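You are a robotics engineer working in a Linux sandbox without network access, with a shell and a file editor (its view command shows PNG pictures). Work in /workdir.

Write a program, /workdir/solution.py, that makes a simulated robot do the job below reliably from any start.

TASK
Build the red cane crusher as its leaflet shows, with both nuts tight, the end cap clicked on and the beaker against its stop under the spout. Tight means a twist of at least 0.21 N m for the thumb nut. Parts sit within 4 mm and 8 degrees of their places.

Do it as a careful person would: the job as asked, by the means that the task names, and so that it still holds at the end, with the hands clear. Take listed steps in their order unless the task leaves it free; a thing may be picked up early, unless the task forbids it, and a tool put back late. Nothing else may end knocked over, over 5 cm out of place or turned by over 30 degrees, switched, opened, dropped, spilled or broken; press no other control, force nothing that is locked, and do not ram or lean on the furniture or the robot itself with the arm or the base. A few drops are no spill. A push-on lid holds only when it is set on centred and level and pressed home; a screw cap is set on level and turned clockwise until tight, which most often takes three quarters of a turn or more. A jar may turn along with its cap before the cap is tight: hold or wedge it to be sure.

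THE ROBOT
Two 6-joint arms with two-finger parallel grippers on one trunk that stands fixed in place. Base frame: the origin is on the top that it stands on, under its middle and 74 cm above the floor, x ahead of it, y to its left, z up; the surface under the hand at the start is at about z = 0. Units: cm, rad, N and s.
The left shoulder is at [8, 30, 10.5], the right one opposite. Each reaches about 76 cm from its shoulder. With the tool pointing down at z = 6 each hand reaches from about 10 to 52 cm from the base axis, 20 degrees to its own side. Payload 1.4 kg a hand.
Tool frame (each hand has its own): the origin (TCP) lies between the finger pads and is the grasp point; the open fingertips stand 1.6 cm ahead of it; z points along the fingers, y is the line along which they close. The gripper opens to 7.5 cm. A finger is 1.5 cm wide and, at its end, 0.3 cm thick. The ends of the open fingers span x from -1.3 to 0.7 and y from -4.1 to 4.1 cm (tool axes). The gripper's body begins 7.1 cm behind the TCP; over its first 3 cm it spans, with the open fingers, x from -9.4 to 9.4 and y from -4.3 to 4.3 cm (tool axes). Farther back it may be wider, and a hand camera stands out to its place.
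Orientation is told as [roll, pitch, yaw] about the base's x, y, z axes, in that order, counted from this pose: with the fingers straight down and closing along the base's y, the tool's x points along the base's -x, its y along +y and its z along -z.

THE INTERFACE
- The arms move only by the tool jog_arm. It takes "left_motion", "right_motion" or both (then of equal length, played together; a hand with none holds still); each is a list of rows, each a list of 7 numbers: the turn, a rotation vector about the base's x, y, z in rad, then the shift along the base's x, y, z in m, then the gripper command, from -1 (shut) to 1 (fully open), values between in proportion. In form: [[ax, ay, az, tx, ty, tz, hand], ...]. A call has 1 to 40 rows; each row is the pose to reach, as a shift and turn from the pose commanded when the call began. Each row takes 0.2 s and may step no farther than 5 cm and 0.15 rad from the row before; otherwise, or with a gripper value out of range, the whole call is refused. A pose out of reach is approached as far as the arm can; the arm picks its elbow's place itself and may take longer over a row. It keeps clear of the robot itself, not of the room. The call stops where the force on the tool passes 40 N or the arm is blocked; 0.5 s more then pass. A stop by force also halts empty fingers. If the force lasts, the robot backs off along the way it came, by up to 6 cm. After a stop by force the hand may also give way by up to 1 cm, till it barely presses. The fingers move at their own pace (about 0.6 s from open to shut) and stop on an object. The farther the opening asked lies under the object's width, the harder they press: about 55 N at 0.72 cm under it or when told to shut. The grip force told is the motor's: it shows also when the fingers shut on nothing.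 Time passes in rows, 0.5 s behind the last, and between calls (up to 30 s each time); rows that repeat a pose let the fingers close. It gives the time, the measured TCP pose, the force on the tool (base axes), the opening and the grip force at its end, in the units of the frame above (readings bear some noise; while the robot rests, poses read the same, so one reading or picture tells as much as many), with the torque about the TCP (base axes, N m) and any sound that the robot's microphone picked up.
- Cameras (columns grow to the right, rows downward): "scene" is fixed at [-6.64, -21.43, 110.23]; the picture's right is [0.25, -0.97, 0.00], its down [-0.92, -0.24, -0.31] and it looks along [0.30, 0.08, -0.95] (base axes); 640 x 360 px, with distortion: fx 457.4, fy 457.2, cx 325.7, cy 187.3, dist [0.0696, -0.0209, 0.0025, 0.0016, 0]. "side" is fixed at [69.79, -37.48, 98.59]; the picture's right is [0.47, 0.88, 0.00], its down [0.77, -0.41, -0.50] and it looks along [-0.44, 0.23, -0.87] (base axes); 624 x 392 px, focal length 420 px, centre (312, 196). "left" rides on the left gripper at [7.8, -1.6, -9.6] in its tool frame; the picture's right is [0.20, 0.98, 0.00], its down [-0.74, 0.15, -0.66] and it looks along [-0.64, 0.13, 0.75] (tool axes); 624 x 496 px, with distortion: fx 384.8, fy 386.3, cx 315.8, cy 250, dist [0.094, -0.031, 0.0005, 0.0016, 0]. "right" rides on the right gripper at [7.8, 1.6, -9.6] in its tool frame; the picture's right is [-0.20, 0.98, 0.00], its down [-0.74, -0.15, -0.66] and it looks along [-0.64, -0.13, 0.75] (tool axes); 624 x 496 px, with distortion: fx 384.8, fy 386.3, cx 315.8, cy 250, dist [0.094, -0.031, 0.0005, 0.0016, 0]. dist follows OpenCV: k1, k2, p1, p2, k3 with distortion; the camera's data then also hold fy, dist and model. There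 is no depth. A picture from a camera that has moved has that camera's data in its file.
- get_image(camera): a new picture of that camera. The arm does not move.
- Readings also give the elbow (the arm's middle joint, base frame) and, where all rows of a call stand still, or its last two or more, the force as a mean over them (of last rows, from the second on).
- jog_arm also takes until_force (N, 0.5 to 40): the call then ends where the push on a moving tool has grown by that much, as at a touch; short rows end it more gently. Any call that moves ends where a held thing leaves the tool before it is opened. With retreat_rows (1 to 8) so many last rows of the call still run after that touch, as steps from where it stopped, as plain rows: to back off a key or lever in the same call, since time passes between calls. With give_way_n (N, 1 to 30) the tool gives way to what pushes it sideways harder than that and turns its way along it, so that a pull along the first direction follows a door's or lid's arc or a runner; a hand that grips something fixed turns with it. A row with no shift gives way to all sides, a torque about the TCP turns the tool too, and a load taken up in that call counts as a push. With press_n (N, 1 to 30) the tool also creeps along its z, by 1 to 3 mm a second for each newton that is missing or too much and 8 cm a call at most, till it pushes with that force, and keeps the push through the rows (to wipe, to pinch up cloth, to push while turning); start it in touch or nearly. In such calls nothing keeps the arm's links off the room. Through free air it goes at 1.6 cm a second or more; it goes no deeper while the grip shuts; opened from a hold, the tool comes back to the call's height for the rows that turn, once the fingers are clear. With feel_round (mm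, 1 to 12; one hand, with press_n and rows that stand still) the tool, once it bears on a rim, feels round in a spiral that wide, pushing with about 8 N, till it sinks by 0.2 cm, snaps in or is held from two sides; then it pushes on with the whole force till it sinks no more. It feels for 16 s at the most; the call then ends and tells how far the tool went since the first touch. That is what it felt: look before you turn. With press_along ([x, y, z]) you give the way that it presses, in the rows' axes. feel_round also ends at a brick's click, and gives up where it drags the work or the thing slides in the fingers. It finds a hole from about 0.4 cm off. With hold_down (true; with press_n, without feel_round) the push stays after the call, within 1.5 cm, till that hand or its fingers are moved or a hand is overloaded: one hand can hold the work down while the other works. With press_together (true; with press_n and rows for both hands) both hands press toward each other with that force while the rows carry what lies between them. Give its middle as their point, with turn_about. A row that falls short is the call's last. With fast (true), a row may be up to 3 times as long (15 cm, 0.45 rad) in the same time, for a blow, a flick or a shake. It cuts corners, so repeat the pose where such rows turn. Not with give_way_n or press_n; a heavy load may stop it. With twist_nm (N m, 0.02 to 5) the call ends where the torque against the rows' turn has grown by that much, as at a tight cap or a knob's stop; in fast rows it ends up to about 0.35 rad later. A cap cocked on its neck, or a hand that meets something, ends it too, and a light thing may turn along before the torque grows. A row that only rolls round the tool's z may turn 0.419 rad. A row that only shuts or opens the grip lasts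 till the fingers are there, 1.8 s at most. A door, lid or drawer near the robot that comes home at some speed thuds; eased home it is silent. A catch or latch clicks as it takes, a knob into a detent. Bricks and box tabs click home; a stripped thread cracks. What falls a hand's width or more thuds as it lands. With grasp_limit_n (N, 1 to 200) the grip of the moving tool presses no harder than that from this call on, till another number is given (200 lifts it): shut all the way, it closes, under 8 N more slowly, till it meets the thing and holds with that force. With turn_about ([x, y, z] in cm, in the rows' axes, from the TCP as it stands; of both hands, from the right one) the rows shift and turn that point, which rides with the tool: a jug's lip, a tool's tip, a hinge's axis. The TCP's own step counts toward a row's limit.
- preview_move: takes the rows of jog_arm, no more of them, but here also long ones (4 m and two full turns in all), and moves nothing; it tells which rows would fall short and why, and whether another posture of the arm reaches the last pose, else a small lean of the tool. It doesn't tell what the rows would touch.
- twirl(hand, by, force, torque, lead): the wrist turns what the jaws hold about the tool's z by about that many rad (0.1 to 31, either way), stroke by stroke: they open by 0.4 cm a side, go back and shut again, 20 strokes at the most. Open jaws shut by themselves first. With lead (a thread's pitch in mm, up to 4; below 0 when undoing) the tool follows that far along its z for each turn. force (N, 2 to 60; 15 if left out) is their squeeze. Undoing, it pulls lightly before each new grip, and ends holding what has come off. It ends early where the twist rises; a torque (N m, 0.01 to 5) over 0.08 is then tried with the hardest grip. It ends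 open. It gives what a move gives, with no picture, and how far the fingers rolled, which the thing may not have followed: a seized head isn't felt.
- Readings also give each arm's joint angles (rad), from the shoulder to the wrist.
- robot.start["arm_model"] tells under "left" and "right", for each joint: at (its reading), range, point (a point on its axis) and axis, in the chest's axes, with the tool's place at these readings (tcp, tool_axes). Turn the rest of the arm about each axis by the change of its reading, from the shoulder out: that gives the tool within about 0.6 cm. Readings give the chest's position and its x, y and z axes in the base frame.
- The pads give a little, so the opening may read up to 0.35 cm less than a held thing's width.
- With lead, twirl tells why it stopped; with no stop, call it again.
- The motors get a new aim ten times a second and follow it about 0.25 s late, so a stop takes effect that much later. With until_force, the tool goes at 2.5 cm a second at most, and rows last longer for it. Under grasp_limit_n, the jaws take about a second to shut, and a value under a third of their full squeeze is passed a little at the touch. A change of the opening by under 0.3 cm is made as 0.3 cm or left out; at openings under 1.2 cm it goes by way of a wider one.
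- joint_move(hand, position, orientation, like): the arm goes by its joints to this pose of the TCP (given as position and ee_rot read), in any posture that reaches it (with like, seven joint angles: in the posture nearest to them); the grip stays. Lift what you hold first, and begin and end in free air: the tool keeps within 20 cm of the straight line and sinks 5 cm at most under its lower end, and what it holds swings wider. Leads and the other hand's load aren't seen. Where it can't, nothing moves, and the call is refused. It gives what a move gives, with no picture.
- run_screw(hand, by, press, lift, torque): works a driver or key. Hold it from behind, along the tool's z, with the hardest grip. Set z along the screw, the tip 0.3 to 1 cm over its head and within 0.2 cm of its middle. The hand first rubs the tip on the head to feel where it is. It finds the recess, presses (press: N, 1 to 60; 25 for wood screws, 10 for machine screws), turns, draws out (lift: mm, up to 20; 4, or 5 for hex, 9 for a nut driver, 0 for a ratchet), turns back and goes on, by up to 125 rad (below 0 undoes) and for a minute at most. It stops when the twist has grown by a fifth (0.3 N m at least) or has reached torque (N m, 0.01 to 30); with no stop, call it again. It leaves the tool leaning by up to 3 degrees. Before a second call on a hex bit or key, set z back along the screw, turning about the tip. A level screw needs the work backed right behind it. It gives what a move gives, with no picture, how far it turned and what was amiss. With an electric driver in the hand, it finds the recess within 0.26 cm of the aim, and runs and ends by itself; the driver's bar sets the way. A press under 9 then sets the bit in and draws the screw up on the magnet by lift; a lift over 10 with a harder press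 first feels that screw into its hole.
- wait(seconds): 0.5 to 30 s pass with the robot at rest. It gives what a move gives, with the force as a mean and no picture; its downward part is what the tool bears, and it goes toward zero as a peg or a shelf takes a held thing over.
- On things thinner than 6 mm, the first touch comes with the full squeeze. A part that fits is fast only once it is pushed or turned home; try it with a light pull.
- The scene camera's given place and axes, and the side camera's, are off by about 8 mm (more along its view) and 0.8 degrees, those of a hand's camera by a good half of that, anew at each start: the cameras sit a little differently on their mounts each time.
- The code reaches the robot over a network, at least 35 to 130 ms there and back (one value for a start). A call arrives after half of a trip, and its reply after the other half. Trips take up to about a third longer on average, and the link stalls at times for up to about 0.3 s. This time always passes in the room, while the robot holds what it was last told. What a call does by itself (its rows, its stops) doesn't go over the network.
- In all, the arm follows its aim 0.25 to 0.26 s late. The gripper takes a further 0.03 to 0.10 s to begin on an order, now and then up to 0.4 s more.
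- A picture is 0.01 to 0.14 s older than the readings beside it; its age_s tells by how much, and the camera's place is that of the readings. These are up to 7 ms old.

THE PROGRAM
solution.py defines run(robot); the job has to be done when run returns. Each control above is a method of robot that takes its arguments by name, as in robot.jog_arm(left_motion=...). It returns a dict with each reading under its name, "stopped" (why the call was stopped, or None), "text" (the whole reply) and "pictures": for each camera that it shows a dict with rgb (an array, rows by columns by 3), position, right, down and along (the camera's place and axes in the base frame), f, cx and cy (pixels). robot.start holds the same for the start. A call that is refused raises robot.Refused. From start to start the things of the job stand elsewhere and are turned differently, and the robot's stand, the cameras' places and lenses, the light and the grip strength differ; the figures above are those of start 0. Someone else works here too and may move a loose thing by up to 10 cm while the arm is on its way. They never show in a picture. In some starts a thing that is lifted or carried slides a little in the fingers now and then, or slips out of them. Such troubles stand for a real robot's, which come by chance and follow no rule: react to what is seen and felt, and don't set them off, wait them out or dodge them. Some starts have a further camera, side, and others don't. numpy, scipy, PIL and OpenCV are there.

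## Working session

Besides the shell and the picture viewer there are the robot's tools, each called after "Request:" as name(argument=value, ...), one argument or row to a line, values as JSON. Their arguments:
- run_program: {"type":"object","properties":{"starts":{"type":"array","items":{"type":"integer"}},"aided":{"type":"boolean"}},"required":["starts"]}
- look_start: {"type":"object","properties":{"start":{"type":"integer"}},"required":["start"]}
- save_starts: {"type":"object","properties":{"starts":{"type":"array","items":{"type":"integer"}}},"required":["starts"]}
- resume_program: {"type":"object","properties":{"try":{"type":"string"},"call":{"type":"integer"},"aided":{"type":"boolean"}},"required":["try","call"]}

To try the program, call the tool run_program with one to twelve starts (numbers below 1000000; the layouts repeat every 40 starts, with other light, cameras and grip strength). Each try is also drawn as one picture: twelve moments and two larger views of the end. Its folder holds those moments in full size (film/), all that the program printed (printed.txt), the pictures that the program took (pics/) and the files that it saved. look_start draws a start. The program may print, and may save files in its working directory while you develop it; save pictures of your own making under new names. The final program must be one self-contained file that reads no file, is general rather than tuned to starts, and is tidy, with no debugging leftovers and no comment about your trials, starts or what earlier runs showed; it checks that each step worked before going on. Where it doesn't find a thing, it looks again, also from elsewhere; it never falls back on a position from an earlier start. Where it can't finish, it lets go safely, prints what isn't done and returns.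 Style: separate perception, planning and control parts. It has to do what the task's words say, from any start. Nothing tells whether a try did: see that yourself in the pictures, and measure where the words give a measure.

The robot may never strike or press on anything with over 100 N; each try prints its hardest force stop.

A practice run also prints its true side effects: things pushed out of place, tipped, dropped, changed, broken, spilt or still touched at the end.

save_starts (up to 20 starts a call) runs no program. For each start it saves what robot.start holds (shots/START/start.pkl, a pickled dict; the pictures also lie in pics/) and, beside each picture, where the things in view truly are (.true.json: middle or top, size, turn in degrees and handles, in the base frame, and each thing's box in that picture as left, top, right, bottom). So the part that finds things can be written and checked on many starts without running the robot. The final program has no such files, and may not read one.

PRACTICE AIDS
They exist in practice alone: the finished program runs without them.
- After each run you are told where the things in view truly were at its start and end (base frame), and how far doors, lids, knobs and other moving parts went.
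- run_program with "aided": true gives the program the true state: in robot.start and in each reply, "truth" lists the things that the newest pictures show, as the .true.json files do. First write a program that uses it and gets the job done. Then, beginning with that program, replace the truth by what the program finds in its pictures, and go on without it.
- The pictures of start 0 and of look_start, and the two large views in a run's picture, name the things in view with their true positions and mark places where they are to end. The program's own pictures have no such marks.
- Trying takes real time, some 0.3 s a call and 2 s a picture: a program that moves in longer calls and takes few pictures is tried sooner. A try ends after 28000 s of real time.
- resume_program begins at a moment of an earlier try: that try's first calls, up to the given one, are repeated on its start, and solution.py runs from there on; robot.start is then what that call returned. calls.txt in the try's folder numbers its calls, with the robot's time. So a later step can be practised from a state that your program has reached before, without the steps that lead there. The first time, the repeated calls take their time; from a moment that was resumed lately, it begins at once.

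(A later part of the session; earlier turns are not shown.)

```bash
cd /workdir && cat src/c_shape.py src/h_path.py
```

```text
# ======================================================================================================================
# The kit
# ======================================================================================================================

class Shape:
    """A part as solids: `rough` ones to keep clear of, `fine` ones whose edges are matched with pictures."""

    def __init__(self, fine, rough=None, rings=(), lines=(), pitch=0.16):
        """Further edges may be given: `rings` as (x, y, z, radius, outward z), `lines` as (a, b, outward)."""
        self.fine, self.rough, self.pitch = fine, rough or fine, pitch
        rows = np.concatenate([edge for solid in fine if not solid.smooth for edge in self._edges_of(solid)])
        turn = np.linspace(0, 2 * np.pi, 8, endpoint=False)[:, None] + np.pi / 8
        around = np.cos(turn) * rows[:, None, 6:9] + np.sin(turn) * np.cross(rows[:, 3:6], rows[:, 6:9])[:, None]
        free = ~np.any([solid.holds(rows[:, None, :3] + 0.04 * around) for solid in fine], 0)
        rows[:, 6:9] = unit((around * free[..., None]).sum(1))
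        rows = [rows[np.isin(free.sum(1), (1, 2, 3, 5, 6, 7))]]
        for x, y, z, radius, outward in rings:
            rows.append(self._ring((x, y), radius, z))
            rows[-1][:, 6:9] = outward * Z
        self.sides = [(s, inverse(s.at), self._line(*(np.outer((-1, 1), Z) * s.half), X)) for s in fine if s.round]
        self.creases = np.concatenate(rows + [self._line(*np.array(line, float)) for line in lines])
        points = self.creases[:, :3]
        self.middle = (points.min(0) + points.max(0)) / 2
        self.size = norm(points - self.middle).max()

    def _ring(self, middle, radius, z):
        count = max(14, int(2 * np.pi * radius / self.pitch))
        out = heading(np.arange(count) * 2 * np.pi / count)
        return np.c_[(*middle, z) + radius * out, np.cross(Z, out), out, np.full(count, 2 * np.pi * radius / count)]

    def _line(self, a, b, out):
        count = int(norm(b - a) / self.pitch + 0.013) + 1
        share = (np.arange(count)[:, None] + 0.5) / count
        return np.c_[a + (b - a) * share, np.tile([*unit(b - a), *out, norm(b - a) / count], (count, 1))]

    @staticmethod
    def placed(rows, t):
        turned = (rows[:, :9].reshape(-1, 3) @ t[:3, :3].T).reshape(-1, 9)
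        turned[:, :3] += t[:3, 3]
        return np.hstack([turned, rows[:, 9:]])

    def _edges_of(self, solid):
        circles = list(solid.bores) + [(0, 0, solid.half[0])] * solid.round
        edges = [self._ring((x, y), r, end * solid.half[2]) for x, y, r in circles for end in (-1, 1)]
        if not solid.round:
            for axis, a, b in itertools.product(range(3), (-1, 1), (-1, 1)):
                ends = [np.roll([end, a, b], axis) * solid.half for end in (-1, 1)]
                edges.append(self._line(*ends, np.roll(Y, axis)))
        return [self.placed(rows, solid.at) for rows in edges]

    def edges(self, eye):
        """Rows (point, tangent, outward direction, length) of the creases and of the outlines seen from `eye`."""
        rows = [self.creases]
        for solid, into, line in self.sides:
            x, y, _ = carry(into, eye)
            swing = np.arccos(min(1.0, solid.half[0] / np.hypot(x, y)))
            for angle in np.arctan2(y, x) + np.array([-swing, swing]):
                side = line.copy()
                side[:, 6:8] = np.cos(angle), np.sin(angle)
                side[:, :2] = side[:, 6:8] * solid.half[0]
                rows.append(self.placed(side, solid.at))
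        return np.concatenate(rows)


@dataclass(eq=False)
class Grip:
    """The fingers close across `width` about a point of a part, which then lies about `depth` ahead of the TCP. Where
    `past` is given, the fingertips reach just so far past that point along the part's axis, from its top and from its
    bottom."""
    point: tuple
    width: float
    depth: float = 1.0
    past: tuple = None
    effort: float = 0.0
    turns: int = 24


@dataclass(eq=False)
class Kind:
    """A kind of part, with its z along its axis. `signs` tell how it looks, its tints first, `rests` the tilts about its x
    in which it lies, and `fold` tells how often it repeats about its axis (0 if it is round). `puts` holds the tilts in
    which it may be let go on the table, each with the tilt that it then takes."""
    name: str
    shape: Shape
    signs: tuple = ()
    rests: tuple = (0,)
    fold: int = 0
    grips: tuple = ()
    puts: tuple = ((0, 0),)
    mass: float = 0.02

    def __post_init__(self):
        rim = np.concatenate([heading(np.arange(16) * np.pi / 8) + end * Z for end in (-1, 1)])
        self.hulls = [carry(s.at, (rim if s.round else lattice(*[(-1, 1)] * 3)) * s.half) for s in self.shape.rough]
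        self.corners = np.concatenate(self.hulls)
        self.balls = np.concatenate([_balls_of(solid) for solid in self.shape.rough])
        self.centre = np.average([s.at[:3, 3] for s in self.shape.rough], 0, [s.half.prod() for s in self.shape.rough])

    def resting(self, axes, middle, level):
        """The pose in which the part, so turned, stands on a level with its middle over a point."""
        origin = np.r_[middle[:2], 0] - axes @ self.shape.middle
        origin[2] = level - (self.corners @ axes[2]).min()
        return pose(origin, axes)


def _balls_of(solid):
    radius = min(solid.half.min(), 1.2)
    counts = np.ceil(2 * (solid.half - radius) / max(radius, 0.6) - 0.01).astype(int) + 1
    points = lattice(*[np.linspace(radius - half, half - radius, n) for half, n in zip(solid.half, counts)])
    if solid.round:
        points[:, :2] *= np.abs(points[:, :2]).max(1, keepdims=True) / np.maximum(norm(points[:, :2], True), 1e-9)
    return np.c_[carry(solid.at, points), np.full(len(points), 1.15 * radius)]


SOCKETS = ((-3.1, 1.55), (3.1, 1.55), (0.0, 4.85))
STUDS = ((-8.2, 3.2), (8.2, 3.2))
BOARD_TOP, BASE_TOP, TRAY_FLOOR, SOCKET_TOP, STUD_TOP = 1.2, 1.6, 8.0, 9.2, 18.6
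PLATE_TOP, THREAD = 17.1, 0.75
STOP_MIDDLE = np.array([0.0, -5.62, 0.0])


def _base_shape():
    fine = [block((-11.5, 11.5), (-9, 9), (0, BASE_TOP)), block((-7, 7), (0.45, 5.95), (BASE_TOP, 7)),
            block((-10.5, 10.5), (-1.3, 7.7), (7, TRAY_FLOOR)), block((-1.3, 1.3), (-4, -1.3), (7.7, 7.95)),
            block((-10.5, 10.5), (7.4, 7.7), (TRAY_FLOOR, 8.7))]
    for side in (-1, 1):
        fine += [block((10.2 * side, 10.5 * side), (-1.3, 7.4), (TRAY_FLOOR, 8.7)),
                 block((1.0 * side, 10.2 * side), (-1.3, -1.0), (TRAY_FLOOR, 8.7)),
                 block((1.1 * side, 1.3 * side), (-4, -1.3), (7.95, 8.2))]
    fine += [tube(0.4, TRAY_FLOOR, STUD_TOP, at=at) for at in STUDS]
    fine += [tube(1.41, TRAY_FLOOR, SOCKET_TOP, 0.92, at) for at in SOCKETS]
    stop = [block((2.63, 2.93), (-1.18, 1.18), (BASE_TOP, 2.35)).moved(pose(STOP_MIDDLE) @ spin(k * np.pi / 4))
            for k in range(5)]
    return Shape(fine, fine + stop, pitch=0.3)


def _roll_shape(top):
    return Shape([tube(0.59, 0, 1.5), tube(2.14, 1.5, 7.4), tube(0.59, 7.4, top)], pitch=0.2)


def _gear_shape():
    tooth = np.array([[1.82, -0.29, 0], [2.2, -0.23, 0], [2.55, -0.09, 0]])
    outline = np.concatenate([carry(spin(k * np.pi / 6), np.r_[tooth, tooth[::-1] * [1, -1, 1]]) for k in range(12)])
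    sides = list(zip(outline, np.roll(outline, -1, 0)))
    teeth = [block((1.7, 2.45), (-0.15, 0.15), (0, 1), smooth=True).moved(spin(k * np.pi / 6)) for k in range(12)]
    return Shape([tube(1.2, 1, 2, 0.63), tube(1.82, 0, 1, 0.63, smooth=True)] + teeth,
                 [tube(1.2, 1, 2), tube(2.55, 0, 1)], rings=[(0, 0, 0, 0.6, -1)],
                 lines=[(a, b, unit(np.cross(b - a, Z))) for a, b in sides] + [(a + Z, b + Z, Z) for a, b in sides])


def _crank_shape():
    end = (8.8, 0)
    arm = [tube(1.3, 0, 2, 0.62), block((1, 8.8), (-0.73, 0.73), (0.4, 1.3)), tube(1, 0, 1.6, at=end)]
    handle = [tube(r, z0, z1, at=end, smooth=True) for r, z0, z1 in ((0.85, 1.6, 2.8), (1.1, 2.8, 5.4), (1, 5.4, 6.25))]
    return Shape(arm + handle, arm + [tube(1.15, 1.6, 6.6, at=end)], rings=[(*end, 6.6, 0.6, 1)], pitch=0.2)


def _plate_shape():
    holes = [(x, y - 3.2, 0.46) for x, y in STUDS] + [(x, y - 3.2, 0.93) for x, y in SOCKETS]
    return Shape([block((-10, 10), (-3, 3), (0, 0.8), holes)], pitch=0.2)


def _stand_shape():
    """A leaflet's stand: the card leans towards +x, over the foot sheet, on two gussets."""
    lean = pose(axes=rot_about(Y, 25.3 * DEG))
    card, sheet = block((0, 0.3), (-21.1, 21.1), (0, 29.6)).moved(lean), block((0, 17.2), (-21.1, 21.1), (0, 0.25))
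    tip, top = np.array([16.1, 0, 0.25]), carry(lean, (0.3, 0, 23))
    slope = pose(tip, rot_onto(Z, unit(top - tip)))
    gussets = [block((-deep, 0), (y - 0.15, y + 0.15), (low, high)).moved(slope)
               for y in (-12.7, 12.7) for deep, low, high in ((13, -1, 9), (8.5, 9, 15), (4, 15, 21.4))]
    return Shape([card, sheet], [card, sheet] + gussets, pitch=0.5,
                 lines=[(top + y * Y, tip + y * Y, unit([1, 0, 0.3])) for y in (-12.7, 12.7)])


BASE = Kind("base", _base_shape())
BUSH = Kind("bush", Shape([tube(0.87, 0, 1.1, 0.63), tube(1.25, 1.1, 1.55, 0.63, smooth=True),
                           tube(1.25, 1.1, 1.7, 0.78)], [tube(0.87, 0, 1.1), tube(1.25, 1.1, 1.7)]),
            ("brass",), (0, 180, 71, 90), 0,
            [Grip((0, 0, 1.4), 2.5, past=(0.68, 0.18)), Grip((0, 0, 0.45), 1.74, past=(0.3, 0.5), effort=0.2)],
            ((0, 0), (71, 71), (103, 71)))
SHORT_ROLL = Kind("short roll", _roll_shape(11.3), ("grey", "black", "ribbed", "thick"), (0, 90), 0,
                  [Grip((0, 0, 5.0), 4.28, 0.0), Grip((0, 0, 6.4), 4.28, 0.4), Grip((0, 0, 9.3), 1.18, 0.0, effort=0.3)],
                  ((90, 90),), 0.3)
LONG_ROLL = Kind("long roll", _roll_shape(14.4), SHORT_ROLL.signs, (0, 90), 0,
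                 SHORT_ROLL.grips + [Grip((0, 0, 12.0), 1.18, 0.4, effort=0.4)], ((90, 90),), 0.3)
ROLLS = (SHORT_ROLL, LONG_ROLL)
SLEEVE = Kind("sleeve", Shape([tube(0.94, 0, 8.3, 0.55)]), ("black", "grey", "thin"), (0, 90), 0,
              [Grip((0, 0, 6.6), 1.88, 0.4), Grip((0, 0, 4.2), 1.88)], ((0, 0), (90, 90)), 0.03)
PLATE = Kind("top plate", _plate_shape(), ("red",), (0,), 1, [Grip((0, 0, 0.4), 6.0, past=(0.65, 0.65), turns=2)],
             mass=0.17)
NUT = Kind("thumb nut", Shape([tube(0.87, 0, 0.5, 0.5), tube(1.47, 0.5, 1.5, 0.42)]), ("brass",), (0, 90, 55, 180), 0,
           [Grip((0, 0, 1.0), 2.9, past=(0.65, 0.35))], ((0, 0), (20, 0), (90, 90), (103, 90)))
GEAR = Kind("gear", _gear_shape(), ("black", "grey"), (0, 180, 24, 150), 12, [Grip((0, 0, 1.6), 2.4, past=(0.5, 0.3))],
            ((0, 0), (30, 0), (90, 90)), 0.03)
CRANK = Kind("crank", _crank_shape(), ("grey",), (0, 85, -85), 1,
             [Grip((0, 0, 1.3), 2.6, past=(0.9, 0.5)), Grip((8.8, 0, 4.2), 2.2, effort=4.0)],
             ((0, 0), (89, 89), (-89, -89)), 0.06)
CAP = Kind("end cap", Shape([tube(1.2, 0, 1.25)], [tube(1.2, 0, 1.6)], rings=[(0, 0, 0, 0.66, -1)]), ("black",),
           (0, 180, 90), 0, [Grip((0, 0, 0.75), 2.4, past=(0.5, 0.55))], ((0, 0), (20, 0), (90, 90), (103, 90)))
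BEAKER = Kind("beaker", Shape([tube(2.52, 0, 0.2, smooth=True), tube(2.52, 0, 4.8, 2.37)], [tube(2.52, 0, 4.8)],
                              pitch=0.25), ("grey",), (0, 25, 90), 0, [Grip((0, 0, 3.4), 5.04, 0.4)],
              ((0, 0), (20, 0), (90, 90)))
TILE = block((-14, 14), (-14, 14), (0, BOARD_TOP))
BOARDS = {1: Shape([TILE] + [tube(1.6, BOARD_TOP, 2.9, 0.66, (9.05, y)) for y in (-8.5, 0, 8.5)], pitch=0.3),
          -1: Shape([TILE], [TILE] + [block((6.3, 13.7), (y - 0.5, y + 0.5), (1.2, 2.2)) for y in (-5, 5)], pitch=0.3)}
STAND = _stand_shape()


@dataclass(eq=False)
class Seat:
    """A part's place in the base's frame, to which it comes from the direction `out`. On its way it enters or passes
    something at each of the distances in `gates`, and it falls the last `drop` on its own. `shaft` is the seat of the
    roll over whose shaft it goes."""
    kind: Kind
    place: tuple
    gates: tuple
    drop: float = 0.0
    shaft: "Seat" = None
    out: tuple = (0, 0, 1)

    def offset(self, at):
        """How far a part's pose lies before the seat, and how far beside its way."""
        offset = at[:3, 3] - self.place
        return offset @ self.out, norm(np.cross(offset, self.out))


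ROLL_SEATS = [Seat(kind, (*at, 8.3), (1.5,)) for kind, at in zip((LONG_ROLL, SHORT_ROLL, SHORT_ROLL), SOCKETS[::-1])]


def _on_shaft(kind, roll, z, gates=(), drop=0.0):
    top = roll.place[2] + roll.kind.corners[:, 2].max()
    return Seat(kind, (*roll.place[:2], z), (top - z, *gates), drop, roll)


SEATS = ([Seat(BUSH, (*roll.place[:2], 8.1), (1.1,), 0.45) for roll in ROLL_SEATS] + ROLL_SEATS
         + [Seat(SLEEVE, (*at, TRAY_FLOOR), (STUD_TOP - TRAY_FLOOR,)) for at in STUDS]
         + [Seat(PLATE, (0, 3.2, 16.3), (6.4, 3.3, 2.3))]
         + [_on_shaft(BUSH, roll, 16.0, (1.1,), 0.45) for roll in ROLL_SEATS]
         + [Seat(NUT, (*at, PLATE_TOP + THREAD), (STUD_TOP - PLATE_TOP - THREAD,)) for at in STUDS]
         + [_on_shaft(GEAR, roll, 17.7, (1.0,) * (roll.kind is SHORT_ROLL)) for roll in ROLL_SEATS]
         + [_on_shaft(CRANK, ROLL_SEATS[0], 19.7), _on_shaft(CAP, ROLL_SEATS[0], 21.7),
            Seat(BEAKER, (0, -5.6, BASE_TOP + 0.1), (1.3,), out=(0, -0.995, 0.1))])
COUNTS = {seat.kind: sum(other.kind is seat.kind for other in SEATS) for seat in SEATS}
# ======================================================================================================================
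# Planning
# ======================================================================================================================

class Space:
    """What one arm, with the balls that ride on its tool, has to keep clear of."""

    def __init__(self, arm, riding, solids, other_arm=(np.full((1, 3), 999.0), np.ones(1)), floor=0.0):
        self.arm, self.riding, self.other_arm, self.floor = arm, riding, other_arm, floor
        solids = list(solids) + TRUNK
        self.at, self.half = np.array([s.at for s in solids]), np.array([s.half for s in solids])
        self.round = np.array([s.round for s in solids])
        self.is_trunk = np.arange(len(solids)) >= len(solids) - len(TRUNK)
        cells = np.unique(np.floor(riding[:, :3] / 7 + 0.5), axis=0, return_inverse=True)[1].ravel()
        ends = len(riding) + np.cumsum([0] + [len(LINK_BALLS[link]) for link in (3, 2, 1)])
        self.groups = [np.flatnonzero(cells == k) for k in range(cells.max() + 1)]
        self.groups += [np.arange(a, b) for a, b in zip(ends, ends[1:])]

    def _distances(self, points, which):
        p = np.abs((points - self.at[which, None, :3, 3]) @ self.at[which, :3, :3])
        is_round = self.round[which, None]
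        d = np.stack([np.where(is_round, np.hypot(p[..., 0], p[..., 1]), p[..., 0]),
                      np.where(is_round, -99, p[..., 1]), p[..., 2]], -1) - self.half[which, None]
        return norm(np.maximum(d, 0)) + np.minimum(d.max(-1), 0)

    def clearance(self, q, enough=4.0, slope=0.0):
        """The least gap in each posture, told up to `enough`. The robot's own parts count as larger than they are.
        With a slope, gaps count the less the farther from the fingertips they lie."""
        q = np.atleast_2d(q)
        gap = np.full(len(q), -9.0)
        valid = self.arm.room(q) > 0
        if valid.any():
            gap[valid] = np.concatenate([self._gaps(part, enough, slope)
                                         for part in np.array_split(q[valid], valid.sum() // 300 + 1)])
        return gap

    def _gaps(self, q, enough, slope):
        points, radii = self.arm.balls(q, self.riding)
        far = np.r_[norm(self.riding[:, :3]), np.full(len(radii) - len(self.riding), 30.0)]
        radii = radii + slope * np.maximum(far - 2.5, 0)
        wrist, upper = self.groups[-3], self.groups[-1]
        hand = np.arange(wrist[-1] + 1)
        gap = np.minimum(enough, (points[:, hand, 2] - radii[hand]).min(1) - self.floor)
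        for group in self.groups:
            middles = points[:, group].mean(1)
            reach = (norm(points[0, group] - middles[0]) + radii[group]).max()
            pad = 1.2 * (self.is_trunk & self.round)
            near = self._distances(middles, slice(None)) - pad[:, None] < reach + gap
            which, posture = np.nonzero(near & ~(self.is_trunk & (group is upper))[:, None])
            found = self._distances(points[posture[:, None], group], which) - radii[group]
            np.minimum.at(gap, posture, found.min(1) - pad[which])
        large = np.flatnonzero(radii > 0.6)
        for mine, (others, sizes), pad in ((large[large <= wrist[-1]], (points[:, upper], radii[upper]), 1.0),
                                           (large, self.other_arm, 2.8)):
            apart = (dot(points[:, mine], points[:, mine])[..., None] + dot(others, others)[..., None, :]
                     - 2 * points[:, mine] @ np.swapaxes(others, -1, -2))
            gap = np.minimum(gap, (np.sqrt(np.maximum(apart, 0)) - radii[mine, None] - sizes).min((1, 2)) - pad)
        ahead = dot(points[:, wrist].mean(1) - self.arm.foot()[:3, 3], heading(-self.arm.side * q[:, 0]))
        return np.where(ahead > 11.5, gap, -9.0)

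    def line_is_free(self, a, b, margin):
        sweep = np.abs(b - a) @ [50, 45, 40, 24, 17, 13]
        share = np.linspace(0, 1, int(sweep / 2.5) + 2)[:, None]
        return all(self.clearance(a + (b - a) * part, margin + 0.1).min() >= margin
                   for part in (share[len(share) // 8::4], share) if len(part))

    def way_out(self, q, wanted, rng):
        """Postures that lead from a tight place to one with a `wanted` gap, in short moves that come no nearer."""
        way, gap = [q], self.clearance(q)[0]
        while gap < wanted and len(way) < 5:
            tool = self.arm.tool(way[-1])
            plain = unit([Z, Z - tool[:3, 2], -tool[:3, 2]])
            shifts = unit(np.r_[plain, plain, plain[rng.integers(3, size=54)] + rng.normal(0, 0.7, (54, 3))])
            shifts *= np.r_[[2.0] * 3, [4.5] * 3, rng.uniform(1, 5, 54)][:, None]
            turns = rng.normal(0, 0.07, (60, 3)) * (np.arange(60) >= 25)[:, None]
            ends = self.arm.joints_for(nudged(tool, np.c_[turns, shifts]))
            ends = ends[self.arm.room(ends) > 0.02]
            along = way[-1] + (ends - way[-1]) * np.array([0.1, 0.3, 0.5, 0.75, 1])[:, None, None]
            gaps = self.clearance(along.reshape(-1, 6), wanted + 0.3).reshape(5, -1)
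            merit = gaps.mean(0) + gaps[-1] - travel_between(ends, way[-1])
            usable = np.flatnonzero((gaps.min(0) > gap - 0.03) & (gaps[-1] > gap + 0.1))
            if not len(usable):
                break
            best = usable[merit[usable].argmax()]
            way, gap = way + [ends[best]], gaps[-1, best]
        return way

    def path(self, start, goal, rng):
        """Postures from start to goal between which the joints may go straight."""
        ends = self.clearance(np.array([start, goal])).min()
        for margin in (2.2, 1.3, 0.6):
            least = min(margin, ends - 0.1)
            if least < margin and margin > 1.5 and ends > 1.4:
                continue
            if self.line_is_free(start, goal, least):
                return [start, goal]
            way = self._grow(start, goal, least, rng)
            if way:
                return self._shorten(way, least, rng)
        raise Trouble(f"no free way for the {self.arm.hand} arm")

    def _grow(self, start, goal, margin, rng):
        weights = np.array([2.0, 2.0, 1.7, 1.0, 0.7, 0.4])
        trees = [([start], [-1]), ([goal], [-1])]
        for _ in range(12):
            samples = start + (goal - start) * rng.uniform(-0.1, 1.1, (40, 1)) + rng.normal(0, 0.3, (40, 6))
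            samples[:, 1:4] -= rng.uniform(0, 1, (40, 1)) * [0.3, 0.45, 0.0]
            for sample in samples[self.clearance(samples) > margin + 0.5][:14]:
                joined = []
                for nodes, parents in trees:
                    for k in np.argsort(norm((np.array(nodes) - sample) * weights))[:2]:
                        if self.line_is_free(nodes[k], sample, margin):
                            nodes.append(sample)
                            parents.append(k)
                            joined.append(len(nodes) - 1)
                            break
                if len(joined) == 2:
                    halves = [[], []]
                    for half, (nodes, parents), k in zip(halves, trees, joined):
                        while k >= 0:
                            half.append(nodes[k])
                            k = parents[k]
                    return halves[0][::-1] + halves[1][1:]
        return None

    def _shorten(self, way, margin, rng):
        k = 1
        while k < len(way) - 1:
            if self.line_is_free(way[k - 1], way[k + 1], margin):
                del way[k]
                continue
            middle = (way[k - 1] + way[k + 1]) / 2
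            for share in (0.6, 0.3):
                tried = way[k] + share * (middle - way[k])
                if all(self.line_is_free(tried, way[k + d], margin) for d in (-1, 1)):
                    way[k] = tried
                    break
            k += 1
        return way


def travel_between(a, b):
    return norm((a - b) * [2.0, 2.0, 1.7, 1.0, 0.7, 0.5])


def view_postures(space, points, distances, rng, count):
    """Free postures, drawn at random, in which the arm's camera looks at one of the points past the fingers."""
    arm, many = space.arm, 60 * count
    turns = rng.uniform([-np.pi, -1.5, -0.5], [np.pi, 0.8, 0.5], (many, 3))
    axes = rot_about(Z, turns[:, 0]) @ rot_about(Y, turns[:, 1]) @ rot_about(X, turns[:, 2]) @ TOOL_DOWN
    rays = unit(rng.uniform([-0.2, -0.36, 1], [0.2, -0.1, 1], (many, 3))) @ arm.mount()[:3, :3].T
    sights = rays * rng.uniform(*distances, (many, 1)) + arm.mount()[:3, 3]
    q = arm.joints_for(pose(points[rng.integers(len(points), size=many)] - (axes @ sights[..., None])[..., 0], axes))
    q = q[arm.room(q) > 0.07][:6 * count]
    return q[space.clearance(q) > 2.3][:count]


def imagined(space, lens, posture, other_arm):
    """The picture, but for its pixels, that an arm's camera would take in a posture."""
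    arm = space.arm
    balls = arm.balls(posture, space.riding), other_arm
    return Picture(lens, arm.hand, posture, Frame(arm.tool(posture) @ arm.mount(), None), balls)


def plan_views(space, lens, points, count, distances, rng, screens, earlier, tries):
    """Postures from which the arm's camera sees the points well, each from another side than the views before it.
    `earlier` are pictures that were taken already."""
    q = view_postures(space, points, distances, rng, tries)

    def sighting(picture):
        rays = picture.eye() - points
        seen = picture.shows(points, 25, 0.4)
        seen[seen] = unhidden(points[seen], picture.eye(), screens)
        steep = np.clip(unit(rays)[:, 2] / 0.6, 0.15, 1)
        return seen * steep * np.minimum(1, 1.3 * distances[0] / norm(rays)) ** 1.5, unit(rays)

    if not len(q):
        return []
    quality, rays = (np.array(column) for column in zip(*[sighting(imagined(space, lens, posture, space.other_arm))
                                                         for posture in q]))
    known, chosen = np.zeros_like(quality), []
    taken = [sighting(picture) for picture in earlier]
    for _ in range(count):
        for good, ray in taken:
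            known += good * (0.7 + 3 * np.exp((dot(rays, ray) - 1) / 0.08))
        merit = (quality / (1 + known) ** 1.5).mean(1)
        if merit.max() <= 0:
            break
        chosen.append(q[merit.argmax()])
        taken = [(quality[merit.argmax()], rays[merit.argmax()])]
    return chosen


def in_short_order(start, postures):
    ordered, left = [start], list(postures)
    while left:
        ordered.append(left.pop(int(np.argmin(travel_between(np.array(left), ordered[-1])))))
    return ordered[1:]
```

```bash
cd /workdir && cat src/k_work.py src/l_build.py
```

```text
class Worker(Scout):
    """Takes parts up and sets them down, guided by the hands' cameras. `tried` is the hand that last set about such a
    thing, with its posture."""
    tried = None

    def sighted(self, part, picture, span):
        """Corrects a loose part's pose by a fresh picture. Tells how well it then agrees with it."""
        shape, screens, picture.frame.cov = part.kind.shape, self.scene.screens([part]), None
        steps = np.arange(-span, span + 0.01, 0.06)
        at = seek(shape, part.frame.world(), [picture], lattice(steps, steps, [0]), screens)[1]
        flat = abs(at[2, 2]) > 0.997
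        cov = doubt(np.array([1, 1, 5] if flat else [4, 4, 5]) * DEG, (0.4, 0.4, 0.15))
        weight, fit, frame = refine(shape, at, [picture], screens, cov, (3, 3, 3, 2.5, 2, 1.6))
        log("sighted", part.kind.name, carry(frame.at, shape.middle) - part.middle(), round(weight), fit)
        if fit > 0.45:
            part.frame = frame
        return fit

    def take(self, leg):
        """Shuts a hand on a part in a leg's hold."""
        part, hand, drive = leg.part, leg.hand, self.drive
        grasp = part.frame.world() @ leg.hold
        self.tried = hand, self.arms[hand].joints_for(grasp)
        opening, back = self.approach(hand, part, leg.grip, grasp)
        self.go(hand, self.arms[hand].joints_for(shifted(grasp, back)), opening)
        for share, span in ((0.3, 1.0), (0.0, 0.3)):
            before = part.frame.world()
            if self.sighted(part, drive.picture(hand), span) < 0.45 and not part.seat:
                self.withdraw(hand)
                self.forget(part)
                raise Trouble(f"the {part.kind.name} is not where it was")
            grasp = follows(part.kind, before, part.frame.world(), leg.grip.point) @ grasp
            drive.reach(hand, shifted(grasp, share * back))
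        log("at grasp", step_between(drive.tool(hand), grasp)[3:])
        self.close_on(hand, part, leg.grip)

    def pick(self, leg):
        shift = way_off(self.scene, leg.part)
        self.take(leg)
        self.drive.load[leg.hand] = leg.part.kind.mass
        self.drive.reach(leg.hand, shifted(self.drive.tool(leg.hand), shift))

    def check_hold(self, hand, least=0.3):
        """Finds the held part's pose in the fingers; returns the picture that told it."""
        part = self.held[hand]
        if not self.holds(hand):
            raise Trouble(f"the {part.kind.name} has slipped from the fingers")
        picture = self.drive.picture(hand)
        if find_in_hand(part, picture, self.arms[hand].mount()) < least:
            raise Trouble(f"the {part.kind.name} has shifted in the fingers")
        return picture

    def put(self, hand, rests):
        """Sets the held part down on the table, in the first of the rests that the hand can take it to."""
        drive, arm, kind = self.drive, self.arms[hand], self.held[hand].kind
        self.check_hold(hand, -1.0)
        turns = np.zeros(1) if kind.fold == 1 else np.arange(72) * np.pi / 36
        for let_go, lying in rests:
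            with contextlib.suppress(Trouble):
                at = best_pose(arm, self.scene.solids(), self.in_tool(hand), drive.opening(hand), let_go @ spin(turns),
                               (0.1 * Z, 2.5 * Z))
                break
        else:
            raise Trouble(f"no place to set the {kind.name} down")
        tool = at @ inverse(self.in_tool(hand))
        self.tried = hand, arm.joints_for(tool)
        self.go(hand, arm.joints_for(shifted(tool, 2.5 * Z)))
        drive.reach(hand, shifted(tool, -0.25 * Z), 3.0)
        log("put", step_between(tool, drive.tool(hand))[3:])
        part = self.let_go(hand, 0.5)
        drive.play(hand, [drive.wish[hand]] * 4)
        part.frame.at = lying @ inverse(let_go) @ at if kind.fold == 1 else lying
        self.withdraw(hand)
        if not np.allclose(let_go, lying):
            self.forget(part)


class Fitting:
    """Brings the part that a hand holds into its seat, while the other hand's camera watches."""

    def __init__(self, worker, hand, seat):
        self.worker, self.hand, self.seat = worker, hand, seat
        self.drive, self.scene, self.arm, self.part = worker.drive, worker.scene, worker.arms[hand], worker.held[hand]
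        self.out = self.scene.base.frame.at[:3, :3] @ seat.out
        self.seated, self.watched = None, False

    def mesh_turn(self, at):
        """The least turn with which a gear in a pose meshes with the gear on the long shaft."""
        mate = next((part for part in self.scene.parts if part.kind is GEAR and part.seat
                     and part.seat.shaft is ROLL_SEATS[0]), None)
        if mate is None or self.seat.kind is not GEAR:
            return 0.0
        between = np.arctan2(*(at[:3, 3] - mate.middle())[1::-1])
        return wrap(2 * between - yaw_of(mate.frame.world()) - yaw_of(at) + np.pi / 12, np.pi / 6)

    def posture(self, distance):
        return self.arm.joints_for(shifted(self.seated, distance * self.out))

    def arrive(self):
        """Takes the part to where it waits before the first gate, and the other camera to a view of it."""
        worker, hand, seat = self.worker, self.hand, self.seat
        worker.check_hold(hand)
        turns = np.zeros(1) if seat.kind.fold == 1 else np.arange(48) * np.pi / 24
        poses = self.scene.base.frame.at @ pose(seat.place) @ spin(turns)
        poses = poses @ spin(np.array([self.mesh_turn(at) for at in poses]))
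        at = best_pose(self.arm, self.scene.solids(), worker.in_tool(hand), self.drive.opening(hand), poses,
                       way_in(self.scene, seat))
        self.seated = at @ inverse(worker.in_tool(hand))
        worker.tried = hand, self.posture(seat.gates[0])
        waiting = np.array([self.posture(seat.gates[0] + more) for more in (0.8, 1.1, 1.4, 1.7)])
        merits = worker.space(hand).clearance(waiting, 0.8) + 0.02 * np.arange(4) * (self.arm.room(waiting) > 0.04)
        worker.go(hand, waiting[merits.argmax()])
        self.watch(at)

    def watch(self, at):
        worker, hand, other, seat = self.worker, self.hand, OTHER[self.hand], self.seat
        postures = [self.drive.joints(hand), self.posture(seat.gates[0] / 2), self.posture(seat.drop)]
        middles, radii = (np.concatenate(each) for each in zip(*[worker.balls(hand, q) for q in postures]))
        space = Space(worker.arms[other], hand_balls(other, FULL_OPENING), self.scene.solids(), (middles, radii))
        places = [(x, 0, 0) for x, _ in STUDS] if seat.kind is PLATE else heading(np.arange(4) * np.pi / 2) * 0.7
        points = np.concatenate([carry(at, places) + (gate + more) * self.out
                                 for gate, more in ((seat.gates[0], 0.8), (seat.gates[0], 0.0), (seat.gates[-1], 0.0))])
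        eye = carry(self.drive.tool(hand), self.arm.mount()[:3, 3])
        q = side_view(space, self.drive.lenses[other], self.drive.balls(hand), points, eye, self.scene.screens(),
                      self.drive.joints(other), worker.rng)
        self.watched = q is not None
        if self.watched and travel_between(q, self.drive.joints(other)) > 0.02:
            worker.go(other, q, FULL_OPENING, tidy=False)

    def measure(self, gate):
        """Finds in fresh pictures the tool's pose, as the arm's model has it, in which the part is seated."""
        part, seat, base = self.part, self.seat, self.scene.base
        pictures = [self.worker.check_hold(self.hand)]
        if self.watched:
            pictures.append(self.drive.picture(OTHER[self.hand]))
        modelled = pictures[0].frame.at
        if find_crusher(self.scene, pictures, part)[base][0] < 0.3:
            raise Trouble("the crusher is not where it was")
        into_model = modelled @ inverse(pictures[0].frame.at)
        goal = base.frame.at @ pose(seat.place)
        if seat.shaft and gate == seat.gates[0]:
            top = seat.place[2] + gate - seat.shaft.place[2]
            goal = shifted(goal, (carry(self.scene.fitted(seat.shaft).frame.world(), top * Z) - goal[:3, 3]) * [1, 1, 0])
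        at = inverse(goal) @ part.frame.world()
        log("off", at[:3, 3], "tilt", at[:2, 2] / DEG, "yaw", yaw_of(at) / DEG)
        move = follows(part.kind, part.frame.world(), goal, (0, 0, 0))
        move = turn_about(goal[:3, 3], rot_about(Z, self.mesh_turn(move @ part.frame.world()))) @ move
        self.seated = into_model @ move @ inverse(into_model) @ self.drive.tool(self.hand)

    def offset(self):
        """How far the part has still to go along its way, and its shift across the way."""
        origin = self.worker.in_tool(self.hand)[:3, 3]
        offset = carry(self.drive.tool(self.hand), origin) - carry(self.seated, origin)
        return offset @ self.out, offset - (offset @ self.out) * self.out

    def slide(self, distance):
        """Moves the part on to a distance from its seat, a short way at a time, till something stops it."""
        while True:
            aim = max(distance, self.offset()[0] - 1.8)
            self.drive.reach(self.hand, shifted(self.seated, aim * self.out), 3.5)
            log("slide", aim, *self.offset(), self.drive.readings[self.hand + "_ft_force"])
            if aim == distance or self.offset()[0] > aim + 1.0:
                return

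    def enter(self, gate):
        """Gets the part past one of its seat's gates."""
        drive, hand, seat, trim = self.drive, self.hand, self.seat, np.zeros(3)
        first = gate == seat.gates[0]
        if not first:
            self.slide(gate + 0.5)
        for attempt in range(12):
            if attempt % 2 == 0 and (first or attempt or seat.kind in (GEAR, PLATE)):
                self.measure(gate)
            top = next((h for h in (1.2, 0.9, 0.6) if self.arm.room(self.posture(gate + h)) > 0.02), 0.4)
            top, low = gate + min(top, 1.2 if first else 0.6), max(gate - 0.7, seat.drop - 0.2)
            up = drive.line(hand, shifted(self.seated, trim + top * self.out), step=0.7)
            down = drive.line(hand, shifted(self.seated, trim + low * self.out), self.arm.tool(up[-1]), 0.5)
            drive.play(hand, [*up, up[-1], *down])
            if gate - 0.35 <= self.offset()[0] < gate - 0.05:
                drive.reach(hand, shifted(self.seated, trim + (low - 0.35) * self.out), 2.5)
            left, aside = self.offset()
            log("peck", gate, left, aside, drive.readings[hand + "_ft_force"], drive.opening(hand))
            if left < gate - 0.35:
                return
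            trim -= 0.5 * aside
        raise Trouble(f"the {seat.kind.name} does not go in")

    def insert(self):
        """Brings the part into its seat and lets it go. If it does not go in, it is drawn back."""
        worker, seat = self.worker, self.seat
        self.arrive()
        self.drive.sounds.clear()
        try:
            for gate in seat.gates:
                self.enter(gate)
            self.slide(seat.drop - 0.25)
            if seat.kind is CAP:
                self.press()
        except Trouble as trouble:
            log("  in fitting:", trouble)
            if worker.holds(self.hand):
                self.drive.push[self.hand] = np.zeros(3)
                self.drive.reach(self.hand, shifted(self.seated, (seat.gates[0] + 0.8) * self.out), 3.5)
                raise
        worker.let_go(self.hand).sit(seat, self.scene.base)
        worker.withdraw(self.hand)

    def press(self):
        """Pushes the part home, harder and harder, till it snaps."""
        drive, hand = self.drive, self.hand
        for force in range(6, 52, 3):
            if {"snap", "click"} & {*drive.sounds}:
                return
            drive.push[hand] = -force * self.out
            drive.play(hand, [self.posture(0.0)] * 3)
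            log("press", force, *self.offset(), drive.readings[hand + "_ft_force"], drive.sounds)
        raise Trouble(f"the {self.seat.kind.name} does not snap on")


class Screwing:
    """Turns a thumb nut down its stud, stroke by stroke, with a leaning hand."""
    OPEN, TWIST = 4.1, 0.42

    def __init__(self, worker, nut):
        self.worker, self.drive, self.scene, self.nut = worker, worker.drive, worker.scene, nut
        self.at = self.scene.base.frame.at @ pose((*nut.seat.place[:2], PLATE_TOP + 0.2))
        solids = self.scene.solids([nut])
        plans = {hand: longest_stroke(Space(worker.arms[hand], hand_balls(hand, self.OPEN), solids), self.at)
                 for hand in HANDS}
        self.hand = min(plans, key=lambda hand: plans[hand][0])
        self.tools = plans[self.hand][1]
        if self.tools is None:
            raise Trouble("no hand can turn the thumb nut")
        self.arm = worker.arms[self.hand]
        log("stroke", self.hand, 7.5 * (len(self.tools) - 1), np.arccos(-self.tools[0][2, 2]) / DEG, plans[self.hand][0])

    def sight(self):
        """Finds the nut's height over the plate, and sets the stroke about the nut as the hand's camera sees it."""
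        picture = self.drive.picture(self.hand)
        modelled, self.nut.frame.cov = picture.frame.at, doubt(np.array([0.5, 0.5, 1]) * DEG, (0.03, 0.03, 0.3))
        find_crusher(self.scene, [picture])
        at = modelled @ inverse(picture.frame.at) @ self.scene.base.frame.at
        shift = carry(at, (*self.nut.seat.place[:2], PLATE_TOP + 0.2)) - self.at[:3, 3]
        self.at, self.tools = shifted(self.at, shift), shifted(self.tools, shift)
        log("nut", shift, self.nut.frame.at[2, 3] - PLATE_TOP)
        return self.nut.frame.at[2, 3] - PLATE_TOP

    def arrive(self):
        worker, grasp = self.worker, self.tools[len(self.tools) // 2]
        worker.tried = self.hand, self.arm.joints_for(grasp)
        worker.make_room(self.hand, self.arm.joints_for(self.tools))
        back = worker.approach(self.hand, self.nut, NUT.grips[0], grasp)[1]
        worker.go(self.hand, self.arm.joints_for(shifted(grasp, back)), self.OPEN)
        self.sight()
        self.drive.reach(self.hand, self.tools[len(self.tools) // 2])
        self.swing_back()

    def postures(self, step):
        """The stroke's postures, a step of turn apart."""
        turns = -np.arange(0, (len(self.tools) - 1) * np.pi / 24, step)
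        return self.arm.joints_for(turn_about(self.at[:3, 3], rot_about(Z, turns)) @ self.tools[0])

    def swing_back(self):
        """Opens the fingers and takes them back to the stroke's start."""
        self.drive.relax(self.hand)
        self.drive.fingers(self.hand, self.OPEN)
        postures = self.postures(7.5 * DEG)
        self.drive.play(self.hand, postures[travel_between(postures, self.drive.joints(self.hand)).argmin()::-1])

    def grip(self):
        self.drive.fingers(self.hand, 2.0)
        if not 2.4 < self.drive.opening(self.hand) < 3.2:
            self.drive.fingers(self.hand, self.OPEN)
            raise Trouble("the fingers did not get the thumb nut")

    def twist(self):
        return self.drive.readings[f"{self.hand}_moment"][2]

    def run_down(self):
        """Turns the nut till it bears on the plate. Returns the twist that the arm reads when the nut runs free."""
        free, height, turned = [0.05], self.sight(), 0.0
        for _ in range(90):
            self.grip()
            stopped = self.drive.play(self.hand, self.postures((6 if height > 0.25 else 3) * DEG), twist_nm=0.25)
            free += [self.twist()] * (not stopped)
            self.swing_back()
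            turned += len(self.tools) * np.pi / 24
            if stopped or turned > 2.5 * np.pi:
                before, height, turned = height, self.sight(), 0.0
                if stopped and height < 0.1:
                    return np.median(free)
                if not stopped and height > max(before - 0.04, 0.3):
                    break
        if height > THREAD - 0.15:
            self.nut.loosen(self.nut.frame.world())
        raise Trouble("the thumb nut does not run down its stud")

    def tighten(self):
        self.arrive()
        wanted = self.run_down() + self.TWIST
        for _ in range(4):
            self.grip()
            for posture in self.postures(2 * DEG):
                if self.drive.play(self.hand, [posture] * 2) or self.twist() > wanted:
                    break
            twist = self.twist()
            log("twist", twist, wanted)
            self.drive.relax(self.hand)
            self.drive.fingers(self.hand, self.OPEN)
            if twist > wanted:
                self.nut.frame.at, self.nut.frame.cov = pose((*self.nut.seat.place[:2], PLATE_TOP)), doubt(0.01, 0.03)
                return
            self.swing_back()
        raise Trouble("the thumb nut does not get tight")


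# ======================================================================================================================
# Control: the job
# ======================================================================================================================

class Builder(Worker):
    """Works through the leaflet's steps, checks each, and sets right what goes wrong."""

    def __init__(self, robot):
        super().__init__(robot)
        self.done, self.rest, self.misses = 0, None, 0

    def build(self):
        self.survey()
        for seat in SEATS:
            self.persist(seat)
            self.done += 1

    def persist(self, seat, tries=10):
        for left in reversed(range(tries)):
            try:
                self.fill(seat)
                if seat.kind is NUT:
                    Screwing(self, self.scene.fitted(seat)).tighten()
                if seat.kind is CAP:
                    self.align_crank()
                break
            except Trouble as trouble:
                log("TROUBLE", trouble)
                if not left:
                    raise
                self.recover()
        for arm in self.arms.values():
            arm.failed_in.clear()

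    def fill(self, seat):
        """Gets a part into a seat, by way of the table where no one hold will do."""
        for _ in range(7):
            if self.scene.fitted(seat):
                return
            if not self.held:
                self.retrieve(seat.kind)
                leg = plan_leg(self.arms, self.scene, seat)
                log("LEG", SEATS.index(seat), leg.part.kind.name, leg.hand, leg.part.middle(), np.arctan2(-leg.hold[2, 0], -leg.hold[2, 2]) / DEG, leg.grip.point, leg.rest is not None, leg.effort)
                self.rest, self.misses = leg.rest, 0
                self.pick(leg)
            (hand, part), = self.held.items()
            if self.misses > 1:
                self.put(hand, rests_for(self.scene, part))
            elif self.rest:
                self.put(hand, [self.rest])
            else:
                Fitting(self, hand, seat).insert()
                self.confirm(part)
        raise Trouble(f"the {seat.kind.name} does not get to its seat")

    def confirm(self, part):
        """Checks that a part sits in its seat. If it does not, it counts as loose or as lost."""
        scene, seat = self.scene, part.seat
        at = find_in_seat(scene, part, [self.drive.picture(hand) for hand in HANDS])
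        if at is None or not sits_well(seat, at):
            self.check_base()
            part.sit(seat, scene.base)
            at = find_in_seat(scene, part, self.view(part, (17, 28), 3))
        if at is None:
            self.forget(part)
            raise Trouble(f"the {part.kind.name} is not to be seen in its seat")
        part.loosen(scene.base.frame.at @ at)
        if not sits_well(seat, at):
            raise Trouble(f"the {part.kind.name} does not sit well")
        part.sit(seat, scene.base, 0.25)

    def align_crank(self):
        """Turns the crank back if it no longer points as the leaflet shows."""
        scene, crank = self.scene, next(part for part in self.scene.parts if part.kind is CRANK)
        for _ in range(4):
            at, seat = find_in_seat(scene, crank, self.view(crank, (22, 34))), crank.seat
            if at is not None and abs(yaw_of(at)) < 4 * DEG:
                return
            if at is not None:
                turn = np.clip(-yaw_of(at), -0.8, 0.8)
                turns = turn_about(carry(scene.base.frame.at, seat.place), rot_about(Z, np.linspace(0, turn, 20)))
                leg = Handling(self.arms, scene, crank).turning_leg(turns[[0, 10, -1]] @ crank.frame.world())
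                self.take(leg)
                try:
                    self.drive.play(leg.hand, self.arms[leg.hand].joints_for(turns @ self.drive.tool(leg.hand)))
                finally:
                    self.let_go(leg.hand).sit(seat, scene.base, 0.25)
                self.withdraw(leg.hand)
        raise Trouble("the crank does not point as the leaflet shows")

    def recover(self):
        """Takes stock after a step that failed."""
        if self.tried:
            self.arms[self.tried[0]].failed_in.append(self.tried[1])
        self.tried, self.misses, self.floor = None, self.misses + 1, 0.0
        with contextlib.suppress(Trouble):
            for hand in HANDS:
                if hand in self.held and not self.holds(hand):
                    self.forget(self.let_go(hand))
                self.withdraw(hand)
            self.check_base()

    def leave(self):
        """Sets down what is held and takes the hands clear."""
        for hand in HANDS:
            with contextlib.suppress(Trouble):
                if hand in self.held:
                    self.put(hand, rests_for(self.scene, self.held[hand]))
            with contextlib.suppress(Trouble):
                self.park(hand)


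def run(robot):
    builder = Builder(robot)
    try:
        builder.build()
    except Trouble as trouble:
        print(f"Stopped: {trouble}. Not done:", ", ".join(seat.kind.name for seat in SEATS[builder.done:]))
    builder.leave()
```

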